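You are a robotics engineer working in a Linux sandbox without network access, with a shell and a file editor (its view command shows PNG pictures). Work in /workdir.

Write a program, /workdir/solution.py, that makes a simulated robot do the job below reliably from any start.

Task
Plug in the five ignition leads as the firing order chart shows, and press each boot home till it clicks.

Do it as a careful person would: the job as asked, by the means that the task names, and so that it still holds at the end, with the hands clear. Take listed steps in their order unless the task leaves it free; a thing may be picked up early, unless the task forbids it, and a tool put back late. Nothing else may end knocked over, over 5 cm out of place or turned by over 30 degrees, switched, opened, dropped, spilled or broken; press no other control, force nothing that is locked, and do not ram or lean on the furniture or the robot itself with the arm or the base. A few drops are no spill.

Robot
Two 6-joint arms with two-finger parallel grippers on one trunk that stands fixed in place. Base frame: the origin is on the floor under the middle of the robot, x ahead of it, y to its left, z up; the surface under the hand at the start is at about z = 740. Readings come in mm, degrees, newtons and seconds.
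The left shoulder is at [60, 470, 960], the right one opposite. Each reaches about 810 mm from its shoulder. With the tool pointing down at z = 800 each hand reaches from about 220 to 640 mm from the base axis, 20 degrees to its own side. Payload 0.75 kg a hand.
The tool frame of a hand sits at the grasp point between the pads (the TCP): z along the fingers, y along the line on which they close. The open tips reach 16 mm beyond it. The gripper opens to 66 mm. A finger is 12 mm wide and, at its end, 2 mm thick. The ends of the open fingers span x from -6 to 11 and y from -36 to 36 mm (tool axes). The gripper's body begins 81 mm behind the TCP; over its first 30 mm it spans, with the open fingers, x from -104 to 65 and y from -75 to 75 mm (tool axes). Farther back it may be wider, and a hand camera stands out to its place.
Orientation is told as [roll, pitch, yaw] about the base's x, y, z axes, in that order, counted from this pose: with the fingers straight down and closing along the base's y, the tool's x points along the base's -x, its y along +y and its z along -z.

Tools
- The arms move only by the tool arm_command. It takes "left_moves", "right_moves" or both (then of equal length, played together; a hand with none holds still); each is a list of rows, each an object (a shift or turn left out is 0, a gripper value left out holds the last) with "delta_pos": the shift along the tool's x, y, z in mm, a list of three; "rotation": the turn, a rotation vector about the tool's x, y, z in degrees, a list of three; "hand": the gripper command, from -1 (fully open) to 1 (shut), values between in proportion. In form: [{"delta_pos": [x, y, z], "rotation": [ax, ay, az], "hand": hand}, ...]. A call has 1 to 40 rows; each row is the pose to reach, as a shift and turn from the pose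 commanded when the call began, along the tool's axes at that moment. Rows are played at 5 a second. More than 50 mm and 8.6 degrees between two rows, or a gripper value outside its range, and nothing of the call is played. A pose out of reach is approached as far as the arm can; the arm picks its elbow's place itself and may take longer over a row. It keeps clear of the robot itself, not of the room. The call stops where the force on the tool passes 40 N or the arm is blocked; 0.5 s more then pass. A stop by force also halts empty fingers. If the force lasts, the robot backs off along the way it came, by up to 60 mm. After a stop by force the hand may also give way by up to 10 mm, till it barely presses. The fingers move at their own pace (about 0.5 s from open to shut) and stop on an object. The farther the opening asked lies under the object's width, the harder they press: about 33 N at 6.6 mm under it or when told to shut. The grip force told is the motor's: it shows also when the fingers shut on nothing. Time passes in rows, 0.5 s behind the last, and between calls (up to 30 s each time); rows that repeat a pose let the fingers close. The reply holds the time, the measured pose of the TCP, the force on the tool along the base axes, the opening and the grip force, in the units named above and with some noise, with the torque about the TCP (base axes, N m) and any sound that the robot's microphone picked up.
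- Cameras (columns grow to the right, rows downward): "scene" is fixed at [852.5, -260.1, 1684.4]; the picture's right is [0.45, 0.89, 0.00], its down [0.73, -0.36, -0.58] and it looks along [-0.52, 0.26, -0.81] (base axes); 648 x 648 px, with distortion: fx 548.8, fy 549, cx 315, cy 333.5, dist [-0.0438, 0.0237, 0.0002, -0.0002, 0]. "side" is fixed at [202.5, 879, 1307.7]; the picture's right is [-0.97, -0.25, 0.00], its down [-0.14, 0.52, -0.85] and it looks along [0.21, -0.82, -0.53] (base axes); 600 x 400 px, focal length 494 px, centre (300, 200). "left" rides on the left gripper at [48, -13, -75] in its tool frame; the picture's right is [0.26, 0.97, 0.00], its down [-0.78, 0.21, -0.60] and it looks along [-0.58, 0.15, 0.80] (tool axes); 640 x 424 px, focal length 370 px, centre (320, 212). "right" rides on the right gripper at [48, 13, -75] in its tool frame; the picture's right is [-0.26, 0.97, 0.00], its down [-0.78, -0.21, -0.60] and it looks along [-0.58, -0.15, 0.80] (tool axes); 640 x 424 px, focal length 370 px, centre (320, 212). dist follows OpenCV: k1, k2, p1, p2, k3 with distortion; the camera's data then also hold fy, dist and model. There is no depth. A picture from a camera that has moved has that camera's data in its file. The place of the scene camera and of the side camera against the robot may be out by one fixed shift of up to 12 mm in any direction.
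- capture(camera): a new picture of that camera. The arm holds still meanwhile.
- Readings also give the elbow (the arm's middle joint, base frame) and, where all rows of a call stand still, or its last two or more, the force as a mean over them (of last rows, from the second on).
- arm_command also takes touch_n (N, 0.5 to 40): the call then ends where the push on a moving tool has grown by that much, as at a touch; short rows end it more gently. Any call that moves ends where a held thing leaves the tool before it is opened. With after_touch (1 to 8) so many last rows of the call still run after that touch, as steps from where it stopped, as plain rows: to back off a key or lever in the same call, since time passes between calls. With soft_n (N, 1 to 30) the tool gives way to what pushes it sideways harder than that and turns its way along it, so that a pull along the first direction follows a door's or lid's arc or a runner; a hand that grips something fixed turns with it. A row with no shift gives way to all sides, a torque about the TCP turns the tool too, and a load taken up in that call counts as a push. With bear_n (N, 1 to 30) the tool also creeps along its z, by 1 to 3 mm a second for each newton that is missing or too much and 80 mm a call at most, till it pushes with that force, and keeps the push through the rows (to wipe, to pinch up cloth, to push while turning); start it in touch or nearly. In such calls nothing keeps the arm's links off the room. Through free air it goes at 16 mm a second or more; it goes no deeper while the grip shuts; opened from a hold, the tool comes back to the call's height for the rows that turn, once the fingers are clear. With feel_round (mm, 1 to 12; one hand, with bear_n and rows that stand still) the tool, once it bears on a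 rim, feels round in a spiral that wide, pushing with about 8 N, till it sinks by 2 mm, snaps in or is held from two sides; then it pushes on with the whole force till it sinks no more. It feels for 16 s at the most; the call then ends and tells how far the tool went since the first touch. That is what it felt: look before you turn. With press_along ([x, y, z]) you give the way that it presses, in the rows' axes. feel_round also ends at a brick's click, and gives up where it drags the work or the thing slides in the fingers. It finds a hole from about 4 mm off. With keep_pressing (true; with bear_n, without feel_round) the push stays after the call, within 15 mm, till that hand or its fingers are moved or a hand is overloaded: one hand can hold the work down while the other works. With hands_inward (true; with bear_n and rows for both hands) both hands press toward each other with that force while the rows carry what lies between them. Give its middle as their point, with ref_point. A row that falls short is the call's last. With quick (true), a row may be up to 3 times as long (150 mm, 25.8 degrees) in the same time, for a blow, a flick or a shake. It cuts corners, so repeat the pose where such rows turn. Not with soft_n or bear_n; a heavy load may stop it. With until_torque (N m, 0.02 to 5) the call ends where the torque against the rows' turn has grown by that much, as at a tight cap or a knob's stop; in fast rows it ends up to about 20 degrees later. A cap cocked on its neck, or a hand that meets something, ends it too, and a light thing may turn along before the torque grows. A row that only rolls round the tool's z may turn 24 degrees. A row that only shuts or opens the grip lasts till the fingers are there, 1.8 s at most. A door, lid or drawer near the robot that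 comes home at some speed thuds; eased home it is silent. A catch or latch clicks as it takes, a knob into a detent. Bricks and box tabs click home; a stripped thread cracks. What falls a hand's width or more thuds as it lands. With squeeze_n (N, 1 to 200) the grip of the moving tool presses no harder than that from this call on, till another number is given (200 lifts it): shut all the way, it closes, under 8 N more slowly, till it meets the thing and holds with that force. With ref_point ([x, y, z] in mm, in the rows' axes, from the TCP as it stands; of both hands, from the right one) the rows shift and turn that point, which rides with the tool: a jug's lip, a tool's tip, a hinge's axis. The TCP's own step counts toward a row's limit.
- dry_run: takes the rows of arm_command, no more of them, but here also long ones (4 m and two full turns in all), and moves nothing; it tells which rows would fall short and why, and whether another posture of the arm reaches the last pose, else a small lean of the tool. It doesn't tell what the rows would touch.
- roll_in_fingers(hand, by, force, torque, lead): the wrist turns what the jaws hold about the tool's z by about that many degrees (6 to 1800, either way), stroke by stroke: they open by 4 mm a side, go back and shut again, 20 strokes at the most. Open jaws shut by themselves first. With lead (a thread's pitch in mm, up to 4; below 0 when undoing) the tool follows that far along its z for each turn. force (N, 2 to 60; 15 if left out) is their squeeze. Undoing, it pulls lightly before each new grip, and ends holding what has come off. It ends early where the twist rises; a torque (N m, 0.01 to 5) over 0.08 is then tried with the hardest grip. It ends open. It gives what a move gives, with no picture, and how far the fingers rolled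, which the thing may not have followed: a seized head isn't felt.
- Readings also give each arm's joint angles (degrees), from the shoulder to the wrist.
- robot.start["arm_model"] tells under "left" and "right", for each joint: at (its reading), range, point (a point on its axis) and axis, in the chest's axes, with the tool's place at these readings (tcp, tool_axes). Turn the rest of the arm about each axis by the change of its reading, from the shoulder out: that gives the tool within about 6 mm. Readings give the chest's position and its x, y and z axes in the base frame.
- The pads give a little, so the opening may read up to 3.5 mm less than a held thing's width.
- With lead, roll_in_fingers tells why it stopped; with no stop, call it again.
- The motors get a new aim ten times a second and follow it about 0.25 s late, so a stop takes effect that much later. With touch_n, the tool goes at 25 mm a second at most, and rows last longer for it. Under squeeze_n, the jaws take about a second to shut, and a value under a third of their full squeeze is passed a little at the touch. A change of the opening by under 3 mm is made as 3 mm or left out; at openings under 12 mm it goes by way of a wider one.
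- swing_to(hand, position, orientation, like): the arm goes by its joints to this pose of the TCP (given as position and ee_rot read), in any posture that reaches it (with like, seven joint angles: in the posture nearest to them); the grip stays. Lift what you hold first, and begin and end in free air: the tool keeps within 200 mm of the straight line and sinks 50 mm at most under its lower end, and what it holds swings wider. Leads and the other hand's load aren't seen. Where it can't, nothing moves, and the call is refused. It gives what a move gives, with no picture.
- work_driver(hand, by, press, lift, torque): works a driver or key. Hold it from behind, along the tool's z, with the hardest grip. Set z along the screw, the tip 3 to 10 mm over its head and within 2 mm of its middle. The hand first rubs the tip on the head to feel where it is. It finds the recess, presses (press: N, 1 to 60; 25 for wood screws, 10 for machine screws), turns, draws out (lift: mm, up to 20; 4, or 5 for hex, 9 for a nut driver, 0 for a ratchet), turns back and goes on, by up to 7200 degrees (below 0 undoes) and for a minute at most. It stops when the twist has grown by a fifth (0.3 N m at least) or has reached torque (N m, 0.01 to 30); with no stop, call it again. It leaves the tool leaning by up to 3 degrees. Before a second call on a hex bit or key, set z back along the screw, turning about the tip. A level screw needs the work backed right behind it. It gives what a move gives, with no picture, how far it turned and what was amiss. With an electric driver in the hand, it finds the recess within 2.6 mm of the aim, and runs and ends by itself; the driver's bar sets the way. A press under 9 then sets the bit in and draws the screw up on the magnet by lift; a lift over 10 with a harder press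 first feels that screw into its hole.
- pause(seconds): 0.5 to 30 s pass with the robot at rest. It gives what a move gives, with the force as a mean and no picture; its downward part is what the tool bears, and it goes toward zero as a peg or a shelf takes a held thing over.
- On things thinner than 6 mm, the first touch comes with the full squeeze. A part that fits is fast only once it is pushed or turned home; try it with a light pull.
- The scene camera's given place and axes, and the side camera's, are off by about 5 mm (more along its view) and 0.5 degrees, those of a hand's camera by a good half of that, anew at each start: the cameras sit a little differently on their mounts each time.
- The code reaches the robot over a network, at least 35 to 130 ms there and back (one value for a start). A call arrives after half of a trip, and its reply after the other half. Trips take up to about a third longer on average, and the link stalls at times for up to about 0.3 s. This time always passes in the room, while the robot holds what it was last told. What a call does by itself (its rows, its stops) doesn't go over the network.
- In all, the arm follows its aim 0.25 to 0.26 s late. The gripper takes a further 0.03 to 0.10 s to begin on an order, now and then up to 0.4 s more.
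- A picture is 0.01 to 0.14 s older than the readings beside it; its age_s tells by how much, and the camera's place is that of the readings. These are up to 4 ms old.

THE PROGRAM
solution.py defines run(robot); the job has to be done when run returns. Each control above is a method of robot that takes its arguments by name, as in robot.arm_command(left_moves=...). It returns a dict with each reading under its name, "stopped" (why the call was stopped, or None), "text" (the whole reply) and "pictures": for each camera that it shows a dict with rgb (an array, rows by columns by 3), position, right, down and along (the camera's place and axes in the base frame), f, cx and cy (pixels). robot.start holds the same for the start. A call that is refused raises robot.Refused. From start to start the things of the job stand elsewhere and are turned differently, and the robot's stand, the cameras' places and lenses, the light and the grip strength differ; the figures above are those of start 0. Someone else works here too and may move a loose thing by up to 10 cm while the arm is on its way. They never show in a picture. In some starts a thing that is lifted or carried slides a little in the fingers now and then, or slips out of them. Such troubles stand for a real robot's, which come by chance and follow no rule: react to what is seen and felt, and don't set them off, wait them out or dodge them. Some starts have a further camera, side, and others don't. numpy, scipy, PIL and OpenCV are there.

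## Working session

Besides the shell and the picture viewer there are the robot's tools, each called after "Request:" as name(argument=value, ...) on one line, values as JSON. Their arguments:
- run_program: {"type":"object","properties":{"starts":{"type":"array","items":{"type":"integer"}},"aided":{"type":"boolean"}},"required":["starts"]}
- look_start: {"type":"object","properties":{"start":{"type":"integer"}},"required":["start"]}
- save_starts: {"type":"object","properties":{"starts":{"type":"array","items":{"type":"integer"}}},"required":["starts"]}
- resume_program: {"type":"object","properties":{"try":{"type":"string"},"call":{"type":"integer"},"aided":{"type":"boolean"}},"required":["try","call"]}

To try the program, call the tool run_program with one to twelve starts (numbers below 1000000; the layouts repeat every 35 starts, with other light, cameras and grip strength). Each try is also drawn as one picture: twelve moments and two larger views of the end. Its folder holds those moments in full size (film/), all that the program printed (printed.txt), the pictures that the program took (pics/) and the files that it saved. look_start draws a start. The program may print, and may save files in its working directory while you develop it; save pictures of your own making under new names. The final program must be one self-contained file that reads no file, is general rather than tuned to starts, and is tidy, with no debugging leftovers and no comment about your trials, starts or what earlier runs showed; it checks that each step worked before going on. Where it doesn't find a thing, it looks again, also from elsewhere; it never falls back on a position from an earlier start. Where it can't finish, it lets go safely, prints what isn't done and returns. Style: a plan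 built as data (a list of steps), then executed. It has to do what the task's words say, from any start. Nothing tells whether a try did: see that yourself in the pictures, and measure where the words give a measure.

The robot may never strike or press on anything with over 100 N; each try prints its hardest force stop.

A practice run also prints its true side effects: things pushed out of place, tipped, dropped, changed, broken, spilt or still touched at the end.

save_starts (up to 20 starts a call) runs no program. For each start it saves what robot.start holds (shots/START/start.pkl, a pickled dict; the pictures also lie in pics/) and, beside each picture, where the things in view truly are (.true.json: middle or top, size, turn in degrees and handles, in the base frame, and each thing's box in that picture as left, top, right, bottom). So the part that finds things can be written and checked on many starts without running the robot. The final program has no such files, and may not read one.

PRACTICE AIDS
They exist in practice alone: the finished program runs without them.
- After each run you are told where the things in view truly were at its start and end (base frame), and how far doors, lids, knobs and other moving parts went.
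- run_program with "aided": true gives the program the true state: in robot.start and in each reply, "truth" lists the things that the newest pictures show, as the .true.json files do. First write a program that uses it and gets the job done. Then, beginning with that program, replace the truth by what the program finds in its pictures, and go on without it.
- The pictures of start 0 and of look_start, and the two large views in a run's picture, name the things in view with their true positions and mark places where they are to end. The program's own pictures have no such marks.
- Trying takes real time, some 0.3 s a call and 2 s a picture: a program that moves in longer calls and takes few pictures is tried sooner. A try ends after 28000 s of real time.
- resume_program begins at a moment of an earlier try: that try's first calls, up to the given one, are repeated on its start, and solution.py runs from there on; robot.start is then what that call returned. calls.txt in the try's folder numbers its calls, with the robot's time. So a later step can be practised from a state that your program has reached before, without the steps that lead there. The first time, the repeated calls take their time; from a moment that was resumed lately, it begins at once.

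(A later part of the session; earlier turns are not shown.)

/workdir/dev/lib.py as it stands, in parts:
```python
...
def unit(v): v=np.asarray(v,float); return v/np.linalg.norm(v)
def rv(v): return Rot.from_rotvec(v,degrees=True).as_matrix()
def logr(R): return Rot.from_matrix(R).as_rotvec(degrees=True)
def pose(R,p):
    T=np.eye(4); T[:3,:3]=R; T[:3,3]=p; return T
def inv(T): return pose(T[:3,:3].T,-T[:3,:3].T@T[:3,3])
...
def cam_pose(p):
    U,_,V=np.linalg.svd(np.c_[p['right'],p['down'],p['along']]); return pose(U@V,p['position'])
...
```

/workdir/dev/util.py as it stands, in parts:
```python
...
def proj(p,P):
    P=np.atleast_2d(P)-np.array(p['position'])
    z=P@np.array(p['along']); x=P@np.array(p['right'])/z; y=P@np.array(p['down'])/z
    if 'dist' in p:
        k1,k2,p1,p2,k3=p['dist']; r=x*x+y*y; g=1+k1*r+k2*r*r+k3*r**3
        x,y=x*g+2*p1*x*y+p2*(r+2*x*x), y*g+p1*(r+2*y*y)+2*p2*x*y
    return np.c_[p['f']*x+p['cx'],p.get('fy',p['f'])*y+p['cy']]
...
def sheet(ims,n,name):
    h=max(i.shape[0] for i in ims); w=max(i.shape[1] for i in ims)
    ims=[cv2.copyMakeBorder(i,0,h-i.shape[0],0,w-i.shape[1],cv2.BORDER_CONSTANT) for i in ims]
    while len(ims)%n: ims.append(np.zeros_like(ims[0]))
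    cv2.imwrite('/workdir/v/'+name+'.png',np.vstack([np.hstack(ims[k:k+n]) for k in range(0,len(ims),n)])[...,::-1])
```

View /workdir/v/a.png

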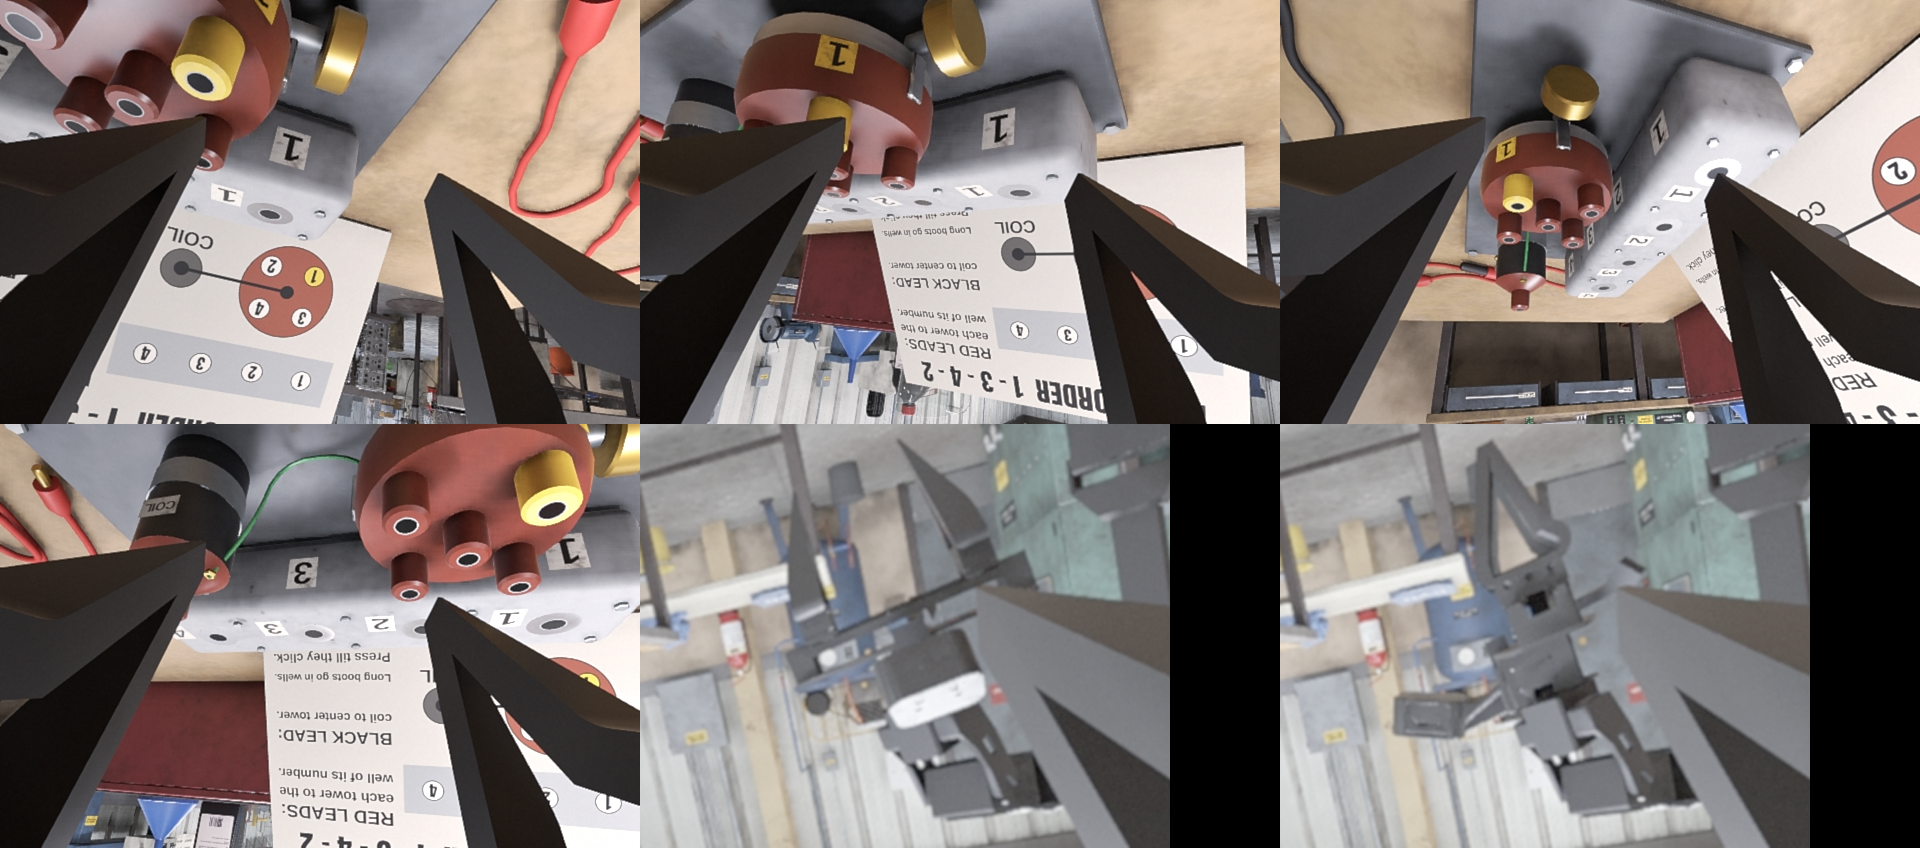

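```bash
cd /workdir; python3 -c "
import sys; sys.path.insert(0,'dev')
from util import *
L=lambda k:pickle.load(open(f'runs/004_start0/s{k:03d}.pkl','rb'))['rgb'][::-1,::-1]
z=lambda a,s:cv2.resize(a,None,fx=s,fy=s,interpolation=cv2.INTER_CUBIC)
o=[z(L(12)[220:424,0:300],2.5),z(L(6)[200:424,230:560],2.3),z(L(1)[200:400,40:200],2.5),z(L(7)[100:400,80:470],1.7),z(L(1)[70:300,220:520],2.3),z(L(11)[150:424,100:520],1.8)]
sheet(o,3,'a')
"
```

```text
(no output)
```

View /workdir/v/a.png

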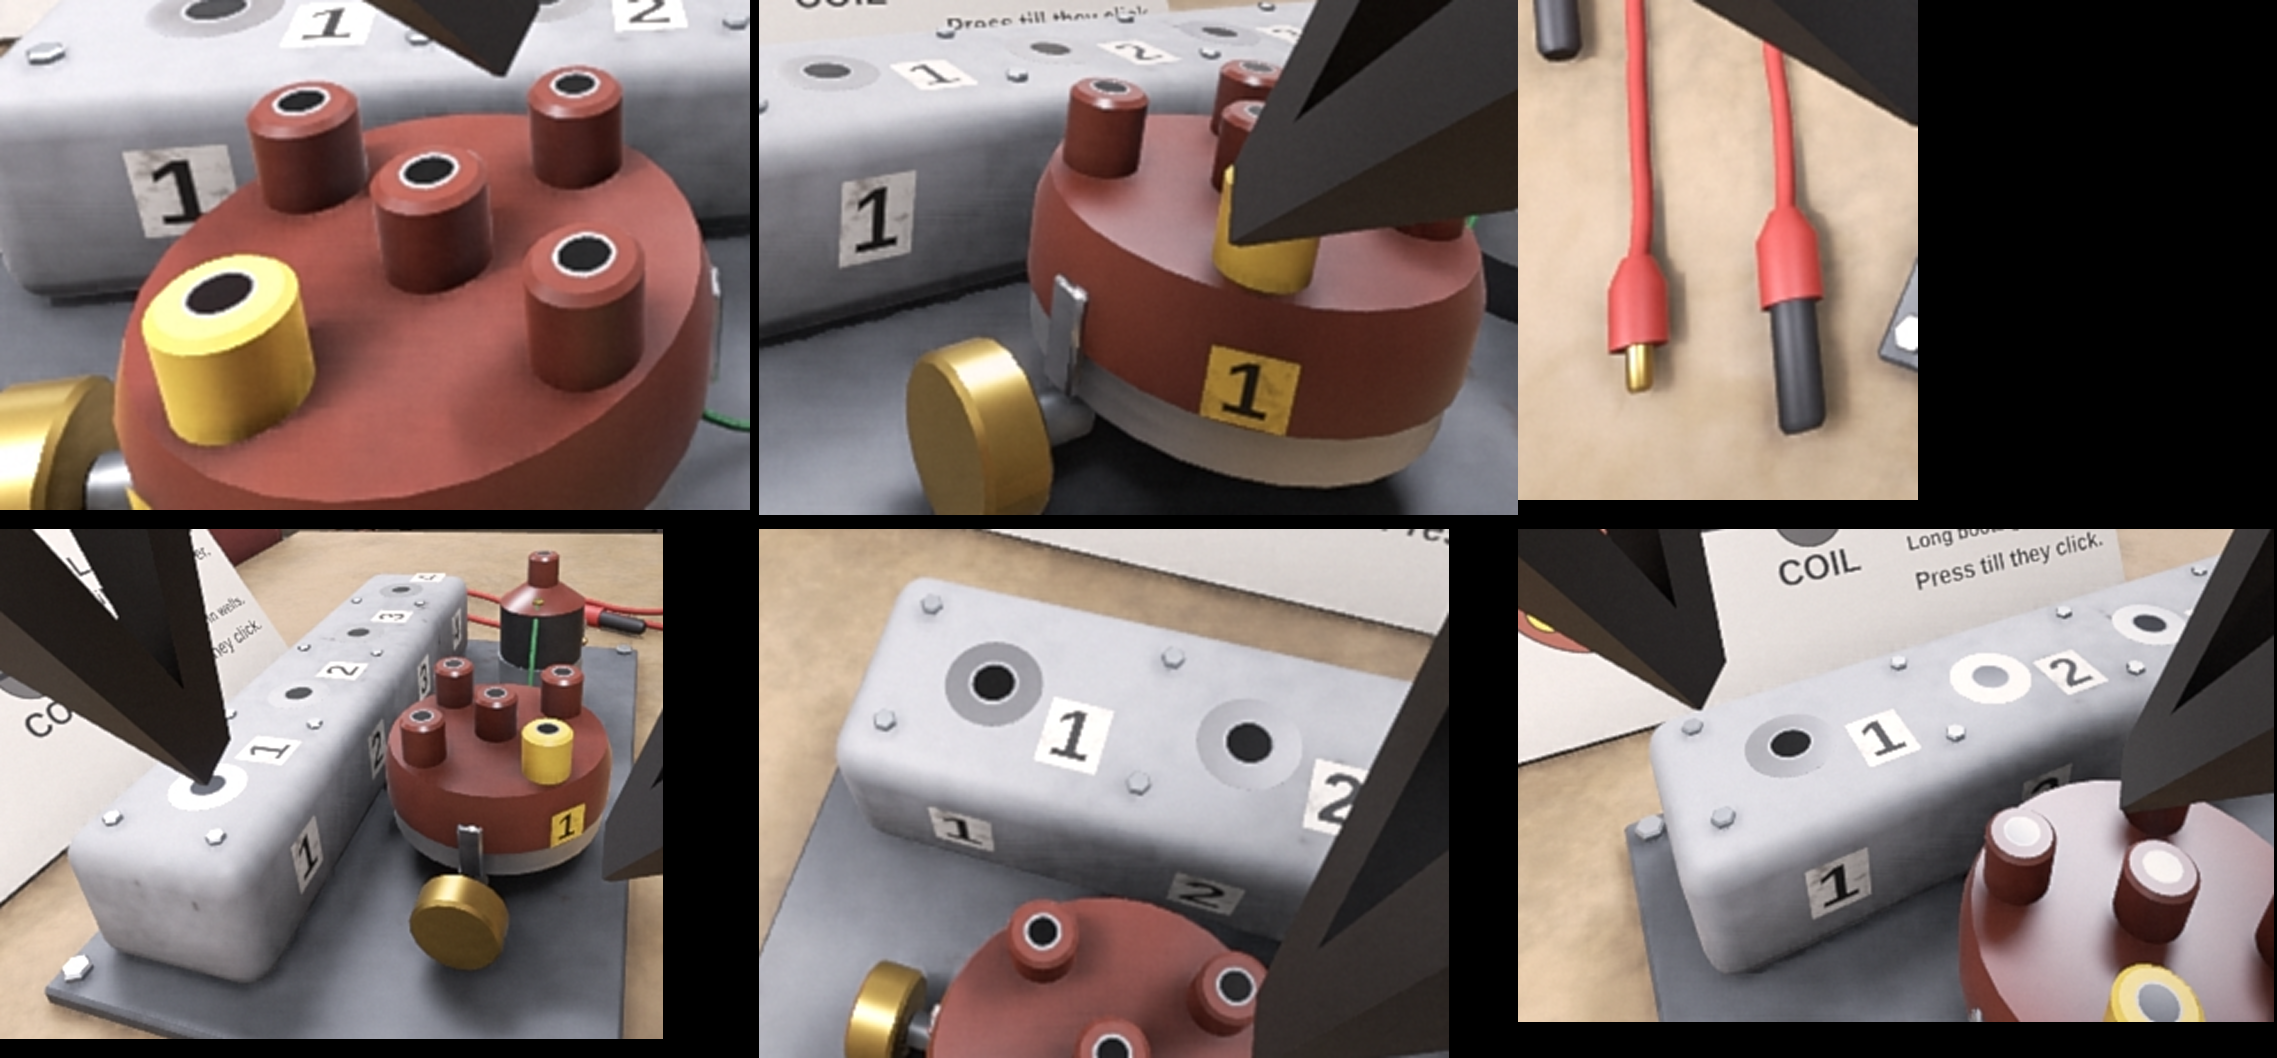

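```bash
cd /workdir; cat > dev/edge0.py <<'E'
import sys; sys.path.insert(0,'/workdir/dev')
from lib import *
from util import proj, sheet, start, truth
from scipy.ndimage import map_coordinates
Z=np.array([0,0,1.]);Y=np.array([0,1.,0]);X=np.array([1.,0,0])
P0=dict(wx=110,wy=68,pitch=85.5,cz=79,ring=16,hole=6.8,lx=-12,ly=-32,lh=12,lw=10.5,fx=72,fy=0,fz=50,fw=10.5,fh=12,
 tx=26.4,tz=99,tr=9,tyr=10.5,tch=2,disc=4,capr0=54,capz0=52,capr1=51,capz1=80,baser=52,basez=42,
 ky=-151.5,kr=27,kz0=88,kz1=100,kz=119,kb0=35,kb1=50,kr1=9,px0=-65,px1=165,py0=134,py1=-256,pz=10,
 canr=18,canz=40,cany0=72,cany1=86,canx=0,cx1=150,cy0=112,cy1=-232,cround=10)
def circle(c,a,r,n):
    u=unit(np.cross(a,[.3,.5,.8])); v=np.cross(a,u); t=np.arange(n)*2*np.pi/n
    return c+r*(np.outer(np.cos(t),u)+np.outer(np.sin(t),v)), np.outer(-np.sin(t),u)+np.outer(np.cos(t),v)
def line(a,b,n):
    a=np.array(a,float);b=np.array(b,float); t=(np.arange(n)+.5)/n
    return a+np.outer(t,b-a),np.tile(unit(b-a),(n,1))
def flanks(c,a,r0,h0,r1,h1,eye,n):
    e=eye-c; ez=e@a; er=e-ez*a; d=np.linalg.norm(er); u=er/d; v=np.cross(a,u)
    k=np.clip((r0+(r1-r0)/(h1-h0)*(ez-h0))/d,-1,1); s=np.sqrt(1-k*k)
    o=[line(c+h0*a+r0*(k*u+g*s*v),c+h1*a+r1*(k*u+g*s*v),n) for g in(1,-1)]
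    P=np.vstack([q[0] for q in o])
    if s==0: P=P*0+c+a*(h0+h1)/2
    return P,np.vstack([o[0][1],-o[1][1]])
def rect(c,u,v,n):
    c=np.array(c,float);K=[c+u+v,c-u+v,c-u-v,c+u-v]; o=[line(K[i],K[(i+1)%4],n) for i in range(4)]
    return np.vstack([q[0] for q in o]),np.vstack([q[1] for q in o])
def model(p,eye):
    E=[];S=[]
    def add(n,e): E.append((n,)+tuple(e))
    def fr(n,c,a,r0,h0,r1,h1,k):
        c=np.array(c,float); S.append((c,a,r0,h0,r1,h1))
        if k: add(n,flanks(c,a,r0,h0,r1,h1,eye,k))
    for k in range(4):
        w=np.array([p['wx'],p['wy']-k*p['pitch'],p['cz']])
        add('hole',circle(w,Z,p['hole'],14)); add('ring',circle(w,Z,p['ring'],20))
        add('label',rect(w+[p['lx'],p['ly'],0],X*p['lh'],Y*p['lw'],4))
        add('flabel',rect([p['fx'],w[1]+p['fy'],p['fz']],Z*p['fh'],Y*p['fw'],4))
    t=p['tx']
    for k,(x,y,z,b) in enumerate([(-t,t,p['tz'],p['capz1']),(t,t,p['tz'],p['capz1']),(t,-t,p['tz'],p['capz1']),(-t,-t,p['tz'],p['capz1']),(0,0,p['tz'],p['capz1']),(0,p['ky'],p['kz'],p['kz1'])]):
        r=p['tyr'] if k==0 else p['tr']
        add('disc',circle(np.array([x,y,z]),Z,p['disc'],12))
        fr('tower',(x,y,0),Z,r,b,r,z-p['tch'],4); fr('',(x,y,0),Z,r,z-p['tch'],r-p['tch'],z,0)
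        add('ttop',circle(np.array([x,y,z-p['tch']]),Z,r,16)); add('tfoot',circle(np.array([x,y,b]),Z,r,16))
    fr('cap',(0,0,0),Z,p['capr0'],p['capz0'],p['capr1'],p['capz1'],6); fr('base',(0,0,0),Z,p['baser'],p['basez'],p['baser'],p['capz0'],2)
    add('capt',circle(Z*p['capz1'],Z,p['capr1'],60)); add('capb',circle(Z*p['capz0'],Z,p['capr0'],60)); add('baseb',circle(Z*p['basez'],Z,p['baser'],40))
    fr('',(0,0,0),Z,25,p['pz'],25,p['basez'],0)
    K=np.array([0,p['ky'],0.])
    fr('coil',K,Z,p['kr'],p['pz'],p['kr'],p['kz0'],12); fr('cone',K,Z,p['kr'],p['kz0'],p['kr1'],p['kz1'],3)
    for n in('kz0','kb0','kb1'): add(n,circle(K+Z*p[n],Z,p['kr'],30))
    C=np.array([p['canx'],0,p['canz']]); fr('can',C,Y,p['canr'],p['cany0'],p['canr'],p['cany1'],3)
    for n in('cany0','cany1'): add(n,circle(C+Y*p[n],Y,p['canr'],20))
    add('plate',rect([(p['px0']+p['px1'])/2,(p['py0']+p['py1'])/2,p['pz']],X*(p['px1']-p['px0'])/2,Y*(p['py0']-p['py1'])/2,30))
    r=p['cround']
    add('cover',flanks(np.array([p['cx1']-r,0,p['cz']-r]),Y,r,p['cy1']+r,r,p['cy0']-r,eye,24))
    add('cover',flanks(np.array([0,p['cy0']-r,p['cz']-r]),X,r,p['fx']+r,r,p['cx1']-r,eye,8))
    add('cover',flanks(np.array([0,p['cy1']+r,p['cz']-r]),X,r,p['fx']+r,r,p['cx1']-r,eye,8))
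    box=(np.array([p['fx'],p['cy1'],0]),np.array([p['cx1'],p['cy0'],p['cz']]),r)
    return np.concatenate([[e[0]]*len(e[1]) for e in E]),np.vstack([e[1] for e in E]),np.vstack([e[2] for e in E]),S,box
def hidden(P,eye,S,box):
    D=eye-P; D/=np.linalg.norm(D,axis=1)[:,None]
    t=np.r_[0.8,1.6,np.arange(2.5,20,2),np.arange(20,260,4)]
    Q=P[:,None]+t[None,:,None]*D[:,None]
    lo,hi,r=box
    h=np.linalg.norm(np.maximum(np.maximum(lo+r-Q,Q-hi+r),0),axis=2)<r-.3
    for c,a,r0,h0,r1,h1 in S:
        z=(Q-c)@a; rr=((Q-c)**2).sum(2)-z*z
        h|=(z>h0+.1)&(z<h1-.1)&(rr<(r0+(r1-r0)*(z-h0)/(h1-h0)-.25)**2)
    return h.any(1)
def features(rgb):
    f=cv2.GaussianBlur(rgb.astype(np.float32),(0,0),.7); s=f.sum(2)+40
    return np.dstack([np.log(s)*1.0,4*(f[...,0]-f[...,1])/s,4*(f[...,1]-f[...,2])/s])
def cam(p,T): return dict(p,position=T[:3,3],right=T[:3,0],down=T[:3,1],along=T[:3,2])
def finger_mask(p):
    m=np.zeros(p['rgb'].shape[:2],np.uint8)
    if p.get('cam') in('left','right'):
        for poly in([(208,114),(208,150),(72,424),(0,424),(0,138)],[(438,170),(422,200),(464,424),(640,424),(640,280)]):
            q=np.array(poly)
            if p['cam']=='right': q[:,0]=648-q[:,0]
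            cv2.fillPoly(m,[q],1)
        m=cv2.dilate(m,np.ones((19,19),np.uint8))
    return m>0
def visible(p,T,par):
    n,P,D,S,box=model(par,T[:3,3]); c=cam(p,T)
    uv=proj(c,P); H,W=p['rgb'].shape[:2]
    ok=((P-T[:3,3])@T[:3,2]>20)&(uv[:,0]>3)&(uv[:,0]<W-4)&(uv[:,1]>3)&(uv[:,1]<H-4)
    ok[ok]=~p['mask'][uv[ok,1].astype(int),uv[ok,0].astype(int)]
    ok[ok]=~hidden(P[ok],T[:3,3],S,box)
    d=proj(c,P+.1*D)-uv; d/=np.linalg.norm(d,axis=1)[:,None]+1e-12
    return n,P,uv,np.c_[-d[:,1],d[:,0]],ok
def profile(F,uv,N,R,st=.5):
    s=np.arange(-R-st,R+st*1.5,st); Tn=np.c_[N[:,1],-N[:,0]]; v=0
    for k in(-1,0,1):
        q=(uv[:,None]+s[None,:,None]*N[:,None]+k*Tn[:,None]).astype(np.float32)
        v=v+cv2.remap(F,q[...,0]-.5,q[...,1]-.5,cv2.INTER_LINEAR,borderMode=cv2.BORDER_REPLICATE)/3
    return s[1:-1],(v[:,2:]-v[:,:-2])/(2*st)
def match(p,T,par,R):
    n,P,uv,N,ok=visible(p,T,par); i=np.flatnonzero(ok)
    s,g=profile(p['F'],uv[i],N[i],R); m=np.linalg.norm(g,axis=2)
    pol=np.isin(n[i],['hole','disc']); m[pol]=np.maximum(g[pol][...,0],0)
    pk=np.zeros_like(m,bool); pk[:,1:-1]=(m[:,1:-1]>=m[:,2:])&(m[:,1:-1]>m[:,:-2])
    sc=pk*np.sqrt(m)*np.exp(-.5*(s/(R*.6))**2); j=np.clip(sc.argmax(1),1,len(s)-2); r=np.arange(len(i))
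    a,b,c=m[r,j-1],m[r,j],m[r,j+1]; off=s[j]+.25*np.clip((a-c)/(a-2*b+c-1e-9),-2,2)
    w=np.clip((b-.012)/.05,0,1)*(sc.max(1)>0)
    return i,uv[i]+off[:,None]*N[i],N[i],w,n[i],P[i]
def move(T,x): return T@pose(rv(x[:3]),x[3:])
def fit(p,T,par,Rs=(10,7,5,3,2)):
    for R in Rs:
        i,m,N,w,n,P=match(p,T,par,R)
        for it in range(5):
            f=lambda x:((proj(cam(p,move(T,x)),P)-m)*N).sum(1)
            r=f(np.zeros(6)); J=np.array([(f(e*.01)-r)/.01 for e in np.eye(6)]).T
            W=w/(1+(r/(R*.25))**2)**2
            T=move(T,-np.linalg.solve(J.T@(W[:,None]*J)+np.diag([1,1,1,.1,.1,.1])*.5,J.T@(W*r)))
    return T,W.sum(),w.sum(),len(w)
def coarse(p,T,par):
    F=p['F']; gx=cv2.Sobel(F,-1,1,0)/8; gy=cv2.Sobel(F,-1,0,1)/8; M=[]
    for a in np.arange(8)*np.pi/8:
        m=np.clip(np.linalg.norm(gx*np.cos(a)+gy*np.sin(a),axis=2)/.08,0,1)
        o=np.clip(np.linalg.norm(-gx*np.sin(a)+gy*np.cos(a),axis=2)/.08,0,1)
        m=cv2.GaussianBlur(m-o*.7,(0,0),2.); m[p['mask']]=0; M.append(np.pad(m,60))
    out=[]
    for roll in(-6,-3,0,3,6):
      for dz in(-12,0,12):
        T1=move(T,np.array([0,0,roll,0,0,dz])); n,P,uv,N,ok=visible(p,T1,par); acc=0
        for (u,v),a in zip(uv[ok].astype(int),np.round(np.arctan2(N[ok,1],N[ok,0])*8/np.pi).astype(int)%8): acc=acc+M[a][v:v+121,u:u+121]
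        v,u=np.unravel_index(acc.argmax(),acc.shape)
        out.append((acc.max(),move(T1,np.degrees([(v-60)/p['f']/1.1,-(u-60)/p['f']/1.1,0,0,0,0]))))
    out.sort(key=lambda q:-q[0]); return [q[1] for q in out[:4]]
def draw(p,T,par,s=1):
    n,P,uv,N,ok=visible(p,T,par); im=cv2.resize(p['rgb'],None,fx=s,fy=s,interpolation=cv2.INTER_CUBIC)
    for u in uv[ok]: cv2.circle(im,tuple((u*s*16-8).astype(int)),16,(0,255,0),-1,cv2.LINE_AA,4)
    return im
def prep(p): p['F']=features(p['rgb']); p['mask']=finger_mask(p); return p
if __name__=='__main__':
    O=pose(np.eye(3),[421,52,740]); res={}; ims=[]
    for k in list(range(13))+list(range(15,25)):
        p=prep(pickle.load(open(f'/workdir/runs/004_start0/s{k:03d}.pkl','rb'))); T0=inv(O)@cam_pose(p)
        b=max((fit(p,T,P0) for T in coarse(p,T0,P0)),key=lambda q:q[1]); T=b[0]; res[k]=T
        print(k,np.round(b[1:]),logr(T[:3,:3]@T0[:3,:3].T).round(1),(T[:3,3]-T0[:3,3]).round(1)); ims.append(draw(p,T,P0))
    pickle.dump(res,open('/workdir/dev/res0.pkl','wb')); sheet([ims[k] for k in(0,2,4,6,7,12,13,17,20)],3,'a')
E
time python3 dev/edge0.py
```

```text
0 [225. 586. 684.] [-1.3  1.9  2.8] [ 26.4 -12.2  11.9]
1 [149. 460. 551.] [-1.8  1.4  3.4] [23.5 -9.1 10.7]
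2 [ 90. 250. 414.] [-3.7 -0.1  2.8] [12.  -5.6  7.2]
3 [ 61. 158. 356.] [-4.8 -2.9  2.4] [ 7.1 -2.   1.7]
4 [ 54. 138. 317.] [-6.  -0.5  2.4] [-0.7 -0.5  1. ]
5 [ 75. 169. 328.] [-4.3  1.5  2.7] [15.3 -5.9  0. ]
6 [ 92. 214. 385.] [-2.9  2.1  2.6] [16.1 -4.1  1.7]
7 [246. 578. 737.] [-1.8  1.   4.2] [19.1 -2.2  4.5]
8 [107. 286. 371.] [-1.4 -1.7  4.5] [16.1 -8.5 -2.5]
9 [ 37.  85. 113.] [-3.4  2.2  2. ] [26.7 -1.7  4.1]
10 [110. 270. 349.] [-2.   1.   3.5] [22.6 -9.2  8. ]
11 [ 86. 254. 403.] [-3.5  1.7  3.6] [18.  -4.5  4.7]
12 [102. 300. 572.] [-2.2  0.4  2.8] [12.2 -9.2  0.9]
15 [132. 395. 647.] [ 6.6 -1.5  3.6] [  8.3 -16.1  21.1]
16 [112. 336. 506.] [3.5 2.6 1.4] [ 15.5 -13.2   5.7]
17 [ 58. 139. 315.] [ 3.   0.4 -1.1] [  4.1 -12.    3.4]
18 [ 24.  76. 426.] [9.3 4.8 9.8] [-5.6 -5.2  0.2]
19 [ 65. 137. 264.] [ 1.7  1.2 -1.8] [ 22.6 -17.6  -0.7]
20 [133. 377. 718.] [ 2.9 -1.4 -3.9] [ 7.  -5.6  3.7]
21 [ 70. 208. 639.] [-6.5 -3.4  7.2] [6.6 2.4 2.8]
22 [ 37.  63. 110.] [ 5.1 -1.6 -1.7] [ 13.5 -18.5  -8.5]
23 [ 44. 124. 328.] [-0.6 -3.  -2.6] [-1.3  0.4 -3. ]
24 [ 45. 130. 447.] [ 4.2  1.  -6. ] [ 1.8 -9.9 -1.5]
real	0m32.547s
user	0m31.641s
sys	0m0.880s
```

View /workdir/v/a.png

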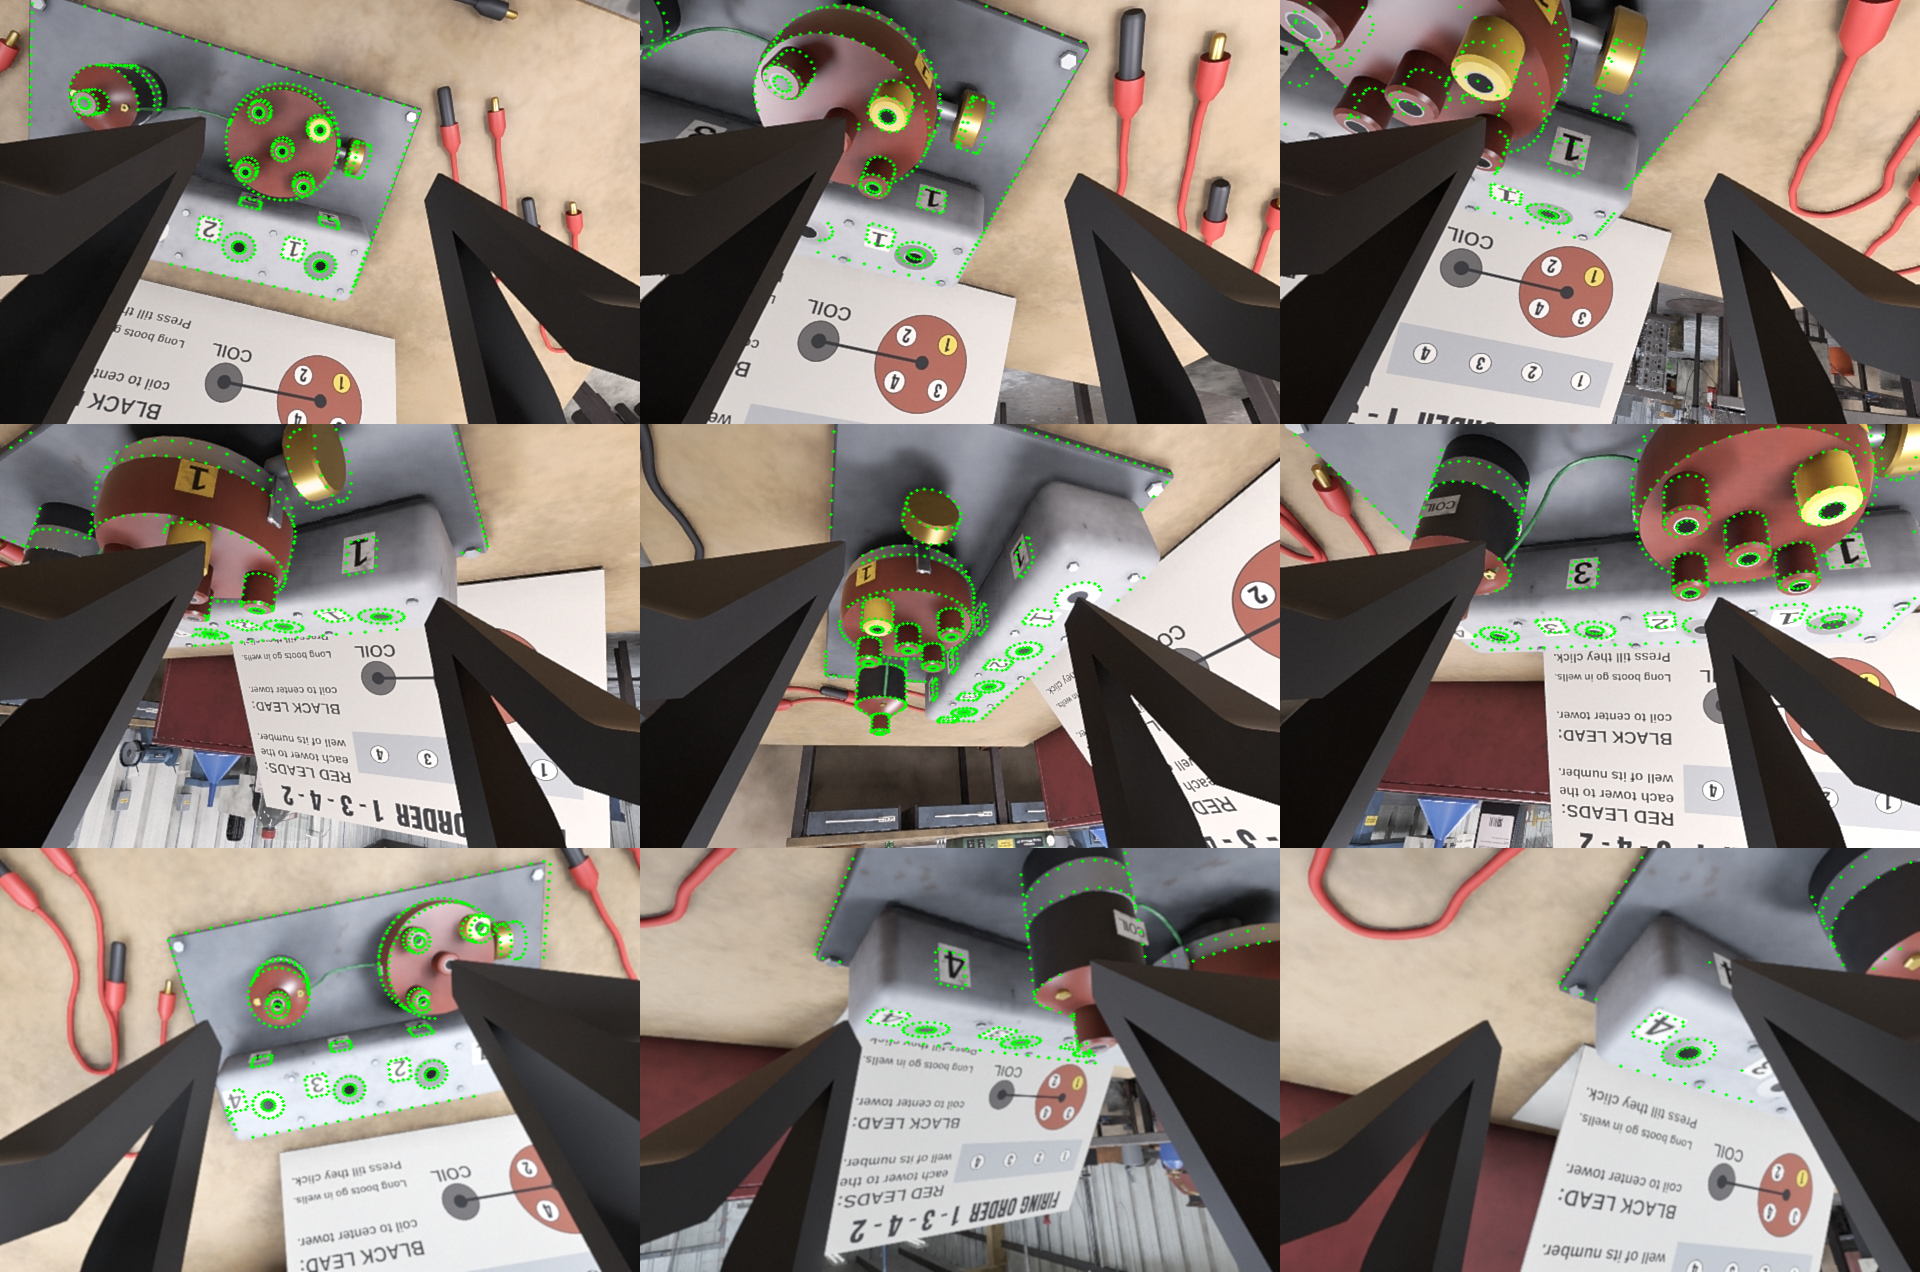

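```bash
cd /workdir; cat > dev/ba0.py <<'E'
from edge0 import *
import json
def ba(pics,Ts,par,fixed,Rs):
    keys=[k for k in par if k not in fixed]; K=len(keys)
    for R in Rs:
        ms={k:match(pics[k],Ts[k],par,R) for k in Ts}
        for it in range(3):
            H=np.eye(K)*.3; g=np.zeros(K); st={}; tot=0;ww=0
            for k,T in Ts.items():
                i,m,N,w,n,_=ms[k]; p=pics[k]
                f=lambda T,P:((proj(cam(p,T),P)-m)*N).sum(1)
                P=model(par,T[:3,3])[1][i]; r=f(T,P)
                A=np.array([(f(move(T,e*.01),P)-r)/.01 for e in np.eye(6)]).T
                if it==0: ms[k]=ms[k][:5]+(np.array([(f(T,model(dict(par,**{q:par[q]+.01}),T[:3,3])[1][i])-r)/.01 for q in keys]).T,)
                B=ms[k][5]
                W=w/(1+(r/(R*.25))**2)**2; tot+=W.sum(); ww+=w.sum()
                Ai=np.linalg.inv(A.T@(W[:,None]*A)+np.eye(6)*.05); AB=A.T@(W[:,None]*B); Ar=A.T@(W*r)
                H+=B.T@(W[:,None]*B)-AB.T@Ai@AB; g+=B.T@(W*r)-AB.T@Ai@Ar; st[k]=(Ai,AB,Ar)
            d=-np.linalg.solve(H,g)
            for q,v in zip(keys,d): par[q]+=v
            for k,(Ai,AB,Ar) in st.items(): Ts[k]=move(Ts[k],-Ai@(Ar+AB@d))
        print(R,tot/ww,flush=True)
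    return par
if __name__=='__main__':
    res=pickle.load(open('/workdir/dev/res0.pkl','rb')); par=dict(P0)
    pics={k:prep(pickle.load(open(f'/workdir/runs/004_start0/s{k:03d}.pkl','rb'))) for k in res}
    Ts={k:res[k] for k in(0,1,2,6,7,8,10,11,12,15,16,19,20)}
    ba(pics,Ts,par,['pitch','cz','cround'],(8,6,5,4,3))
    O=pose(np.eye(3),[421,52,740])
    for k,p in pics.items():
        T0=inv(O)@cam_pose(p); T1=T0.copy(); T1[:3,3]+=[15,-8,4]
        b=max((fit(p,T,par) for T in coarse(p,T1,par)+([Ts[k]] if k in Ts else [])),key=lambda q:q[1]); Ts[k]=b[0]
    ba(pics,Ts,par,['pitch','cz'],(4,3,3,2))
    for k,p in pics.items():
        T0=inv(O)@cam_pose(p); b=fit(p,Ts[k],par,(2,)); T=b[0]
        print(k,np.round(b[1:]),logr(T[:3,:3]@T0[:3,:3].T).round(1),(T[:3,3]-T0[:3,3]).round(1))
    print({k:round(float(v),2) for k,v in par.items()}); pickle.dump((par,Ts),open('/workdir/dev/res1.pkl','wb'))
    sheet([draw(pics[k],Ts[k],par) for k in(3,4,6,12,18,21)],3,'a')
E
cd dev; time python3 ba0.py
```

```text
8 0.6379744277524174
6 0.6572394462766556
5 0.6612490915953908
4 0.6335765919421529
3 0.5789136903325982
4 0.658528664385982
3 0.6119699375422932
3 0.6161209049330809
2 0.5245517914598625
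0 [359. 625. 677.] [-1.2  1.3  2.8] [ 22.8 -11.9  11.7]
1 [289. 495. 544.] [-1.4  1.1  3.3] [ 22.5 -10.7  10.7]
2 [187. 350. 403.] [-2.5  1.4  3.6] [ 18.3 -11.    8. ]
3 [153. 286. 342.] [-2.4  1.2  3.6] [ 18.6 -10.8   8.2]
4 [139. 260. 310.] [-3.3  1.4  3.3] [16.4 -9.4  4.3]
5 [138. 251. 313.] [-3.1  2.1  2.7] [15.9 -7.9  2.8]
6 [161. 290. 383.] [-2.8  2.6  3.1] [14.7 -5.1  4.3]
7 [370. 662. 744.] [-1.8  0.9  4.3] [18.1 -1.4  4.5]
8 [169. 328. 371.] [-0.9  1.1  4.7] [18.4  1.   5.3]
9 [ 63.  99. 112.] [-2.3  0.8  3.7] [17.8 -7.2  5.6]
10 [170. 306. 350.] [-1.4  1.   3.4] [ 21.9 -11.6   9.7]
11 [187. 341. 399.] [-2.7  1.4  3.5] [17.  -6.2  5.9]
12 [263. 481. 573.] [-2.7  2.2  3.1] [16.1 -8.5  5.1]
15 [242. 559. 653.] [7.3 0.5 3.4] [ 21.1 -19.5  28.1]
16 [231. 466. 523.] [4.7 3.5 1.6] [ 19.7 -18.8   8.1]
17 [130. 271. 317.] [3.2 3.4 0. ] [ 17.7 -14.4   7.8]
18 [ 72. 115. 157.] [ 0.3  3.7 -1.7] [ 18.7 -19.2  -0.6]
19 [ 94. 186. 270.] [ 1.8  1.8 -1.5] [ 22.8 -20.    2.2]
20 [265. 610. 719.] [ 3.4 -0.3 -1.6] [ 24.3 -16.9   4.2]
21 [119. 252. 323.] [ 2.7 -2.1 -2.7] [ 28.7 -21.9   6.1]
22 [ 54.  81. 110.] [ 4.1  0.8 -0.9] [ 21.7 -18.7  -0.1]
23 [169. 289. 351.] [ 3.2  2.4 -0.1] [ 21.2 -17.5   3.9]
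24 [158. 339. 476.] [ 1.7  3.4 -0.5] [ 20.7 -18.6   4.1]
{'wx': 110.23, 'wy': 67.83, 'pitch': 85.5, 'cz': 79.0, 'ring': 16.41, 'hole': 6.45, 'lx': -11.88, 'ly': -31.18, 'lh': 12.33, 'lw': 10.29, 'fx': 67.71, 'fy': 0.02, 'fz': 51.68, 'fw': 11.29, 'fh': 11.2, 'tx': 26.3, 'tz': 99.31, 'tr': 9.59, 'tyr': 10.06, 'tch': 2.33, 'disc': 3.7, 'capr0': 52.17, 'capz0': 52.1, 'capr1': 49.44, 'capz1': 79.0, 'baser': 50.24, 'basez': 37.98, 'ky': -150.96, 'kr': 27.08, 'kz0': 88.16, 'kz1': 100.58, 'kz': 119.4, 'kb0': 32.01, 'kb1': 52.02, 'kr1': 10.45, 'px0': -64.27, 'px1': 165.87, 'py0': 135.23, 'py1': -257.08, 'pz': 10.93, 'canr': 18.65, 'canz': 36.64, 'cany0': 70.0, 'cany1': 83.03, 'canx': -0.67, 'cx1': 152.57, 'cy0': 115.61, 'cy1': -236.33, 'cround': 12.68}
real	1m4.633s
user	1m19.917s
sys	0m0.903s
```

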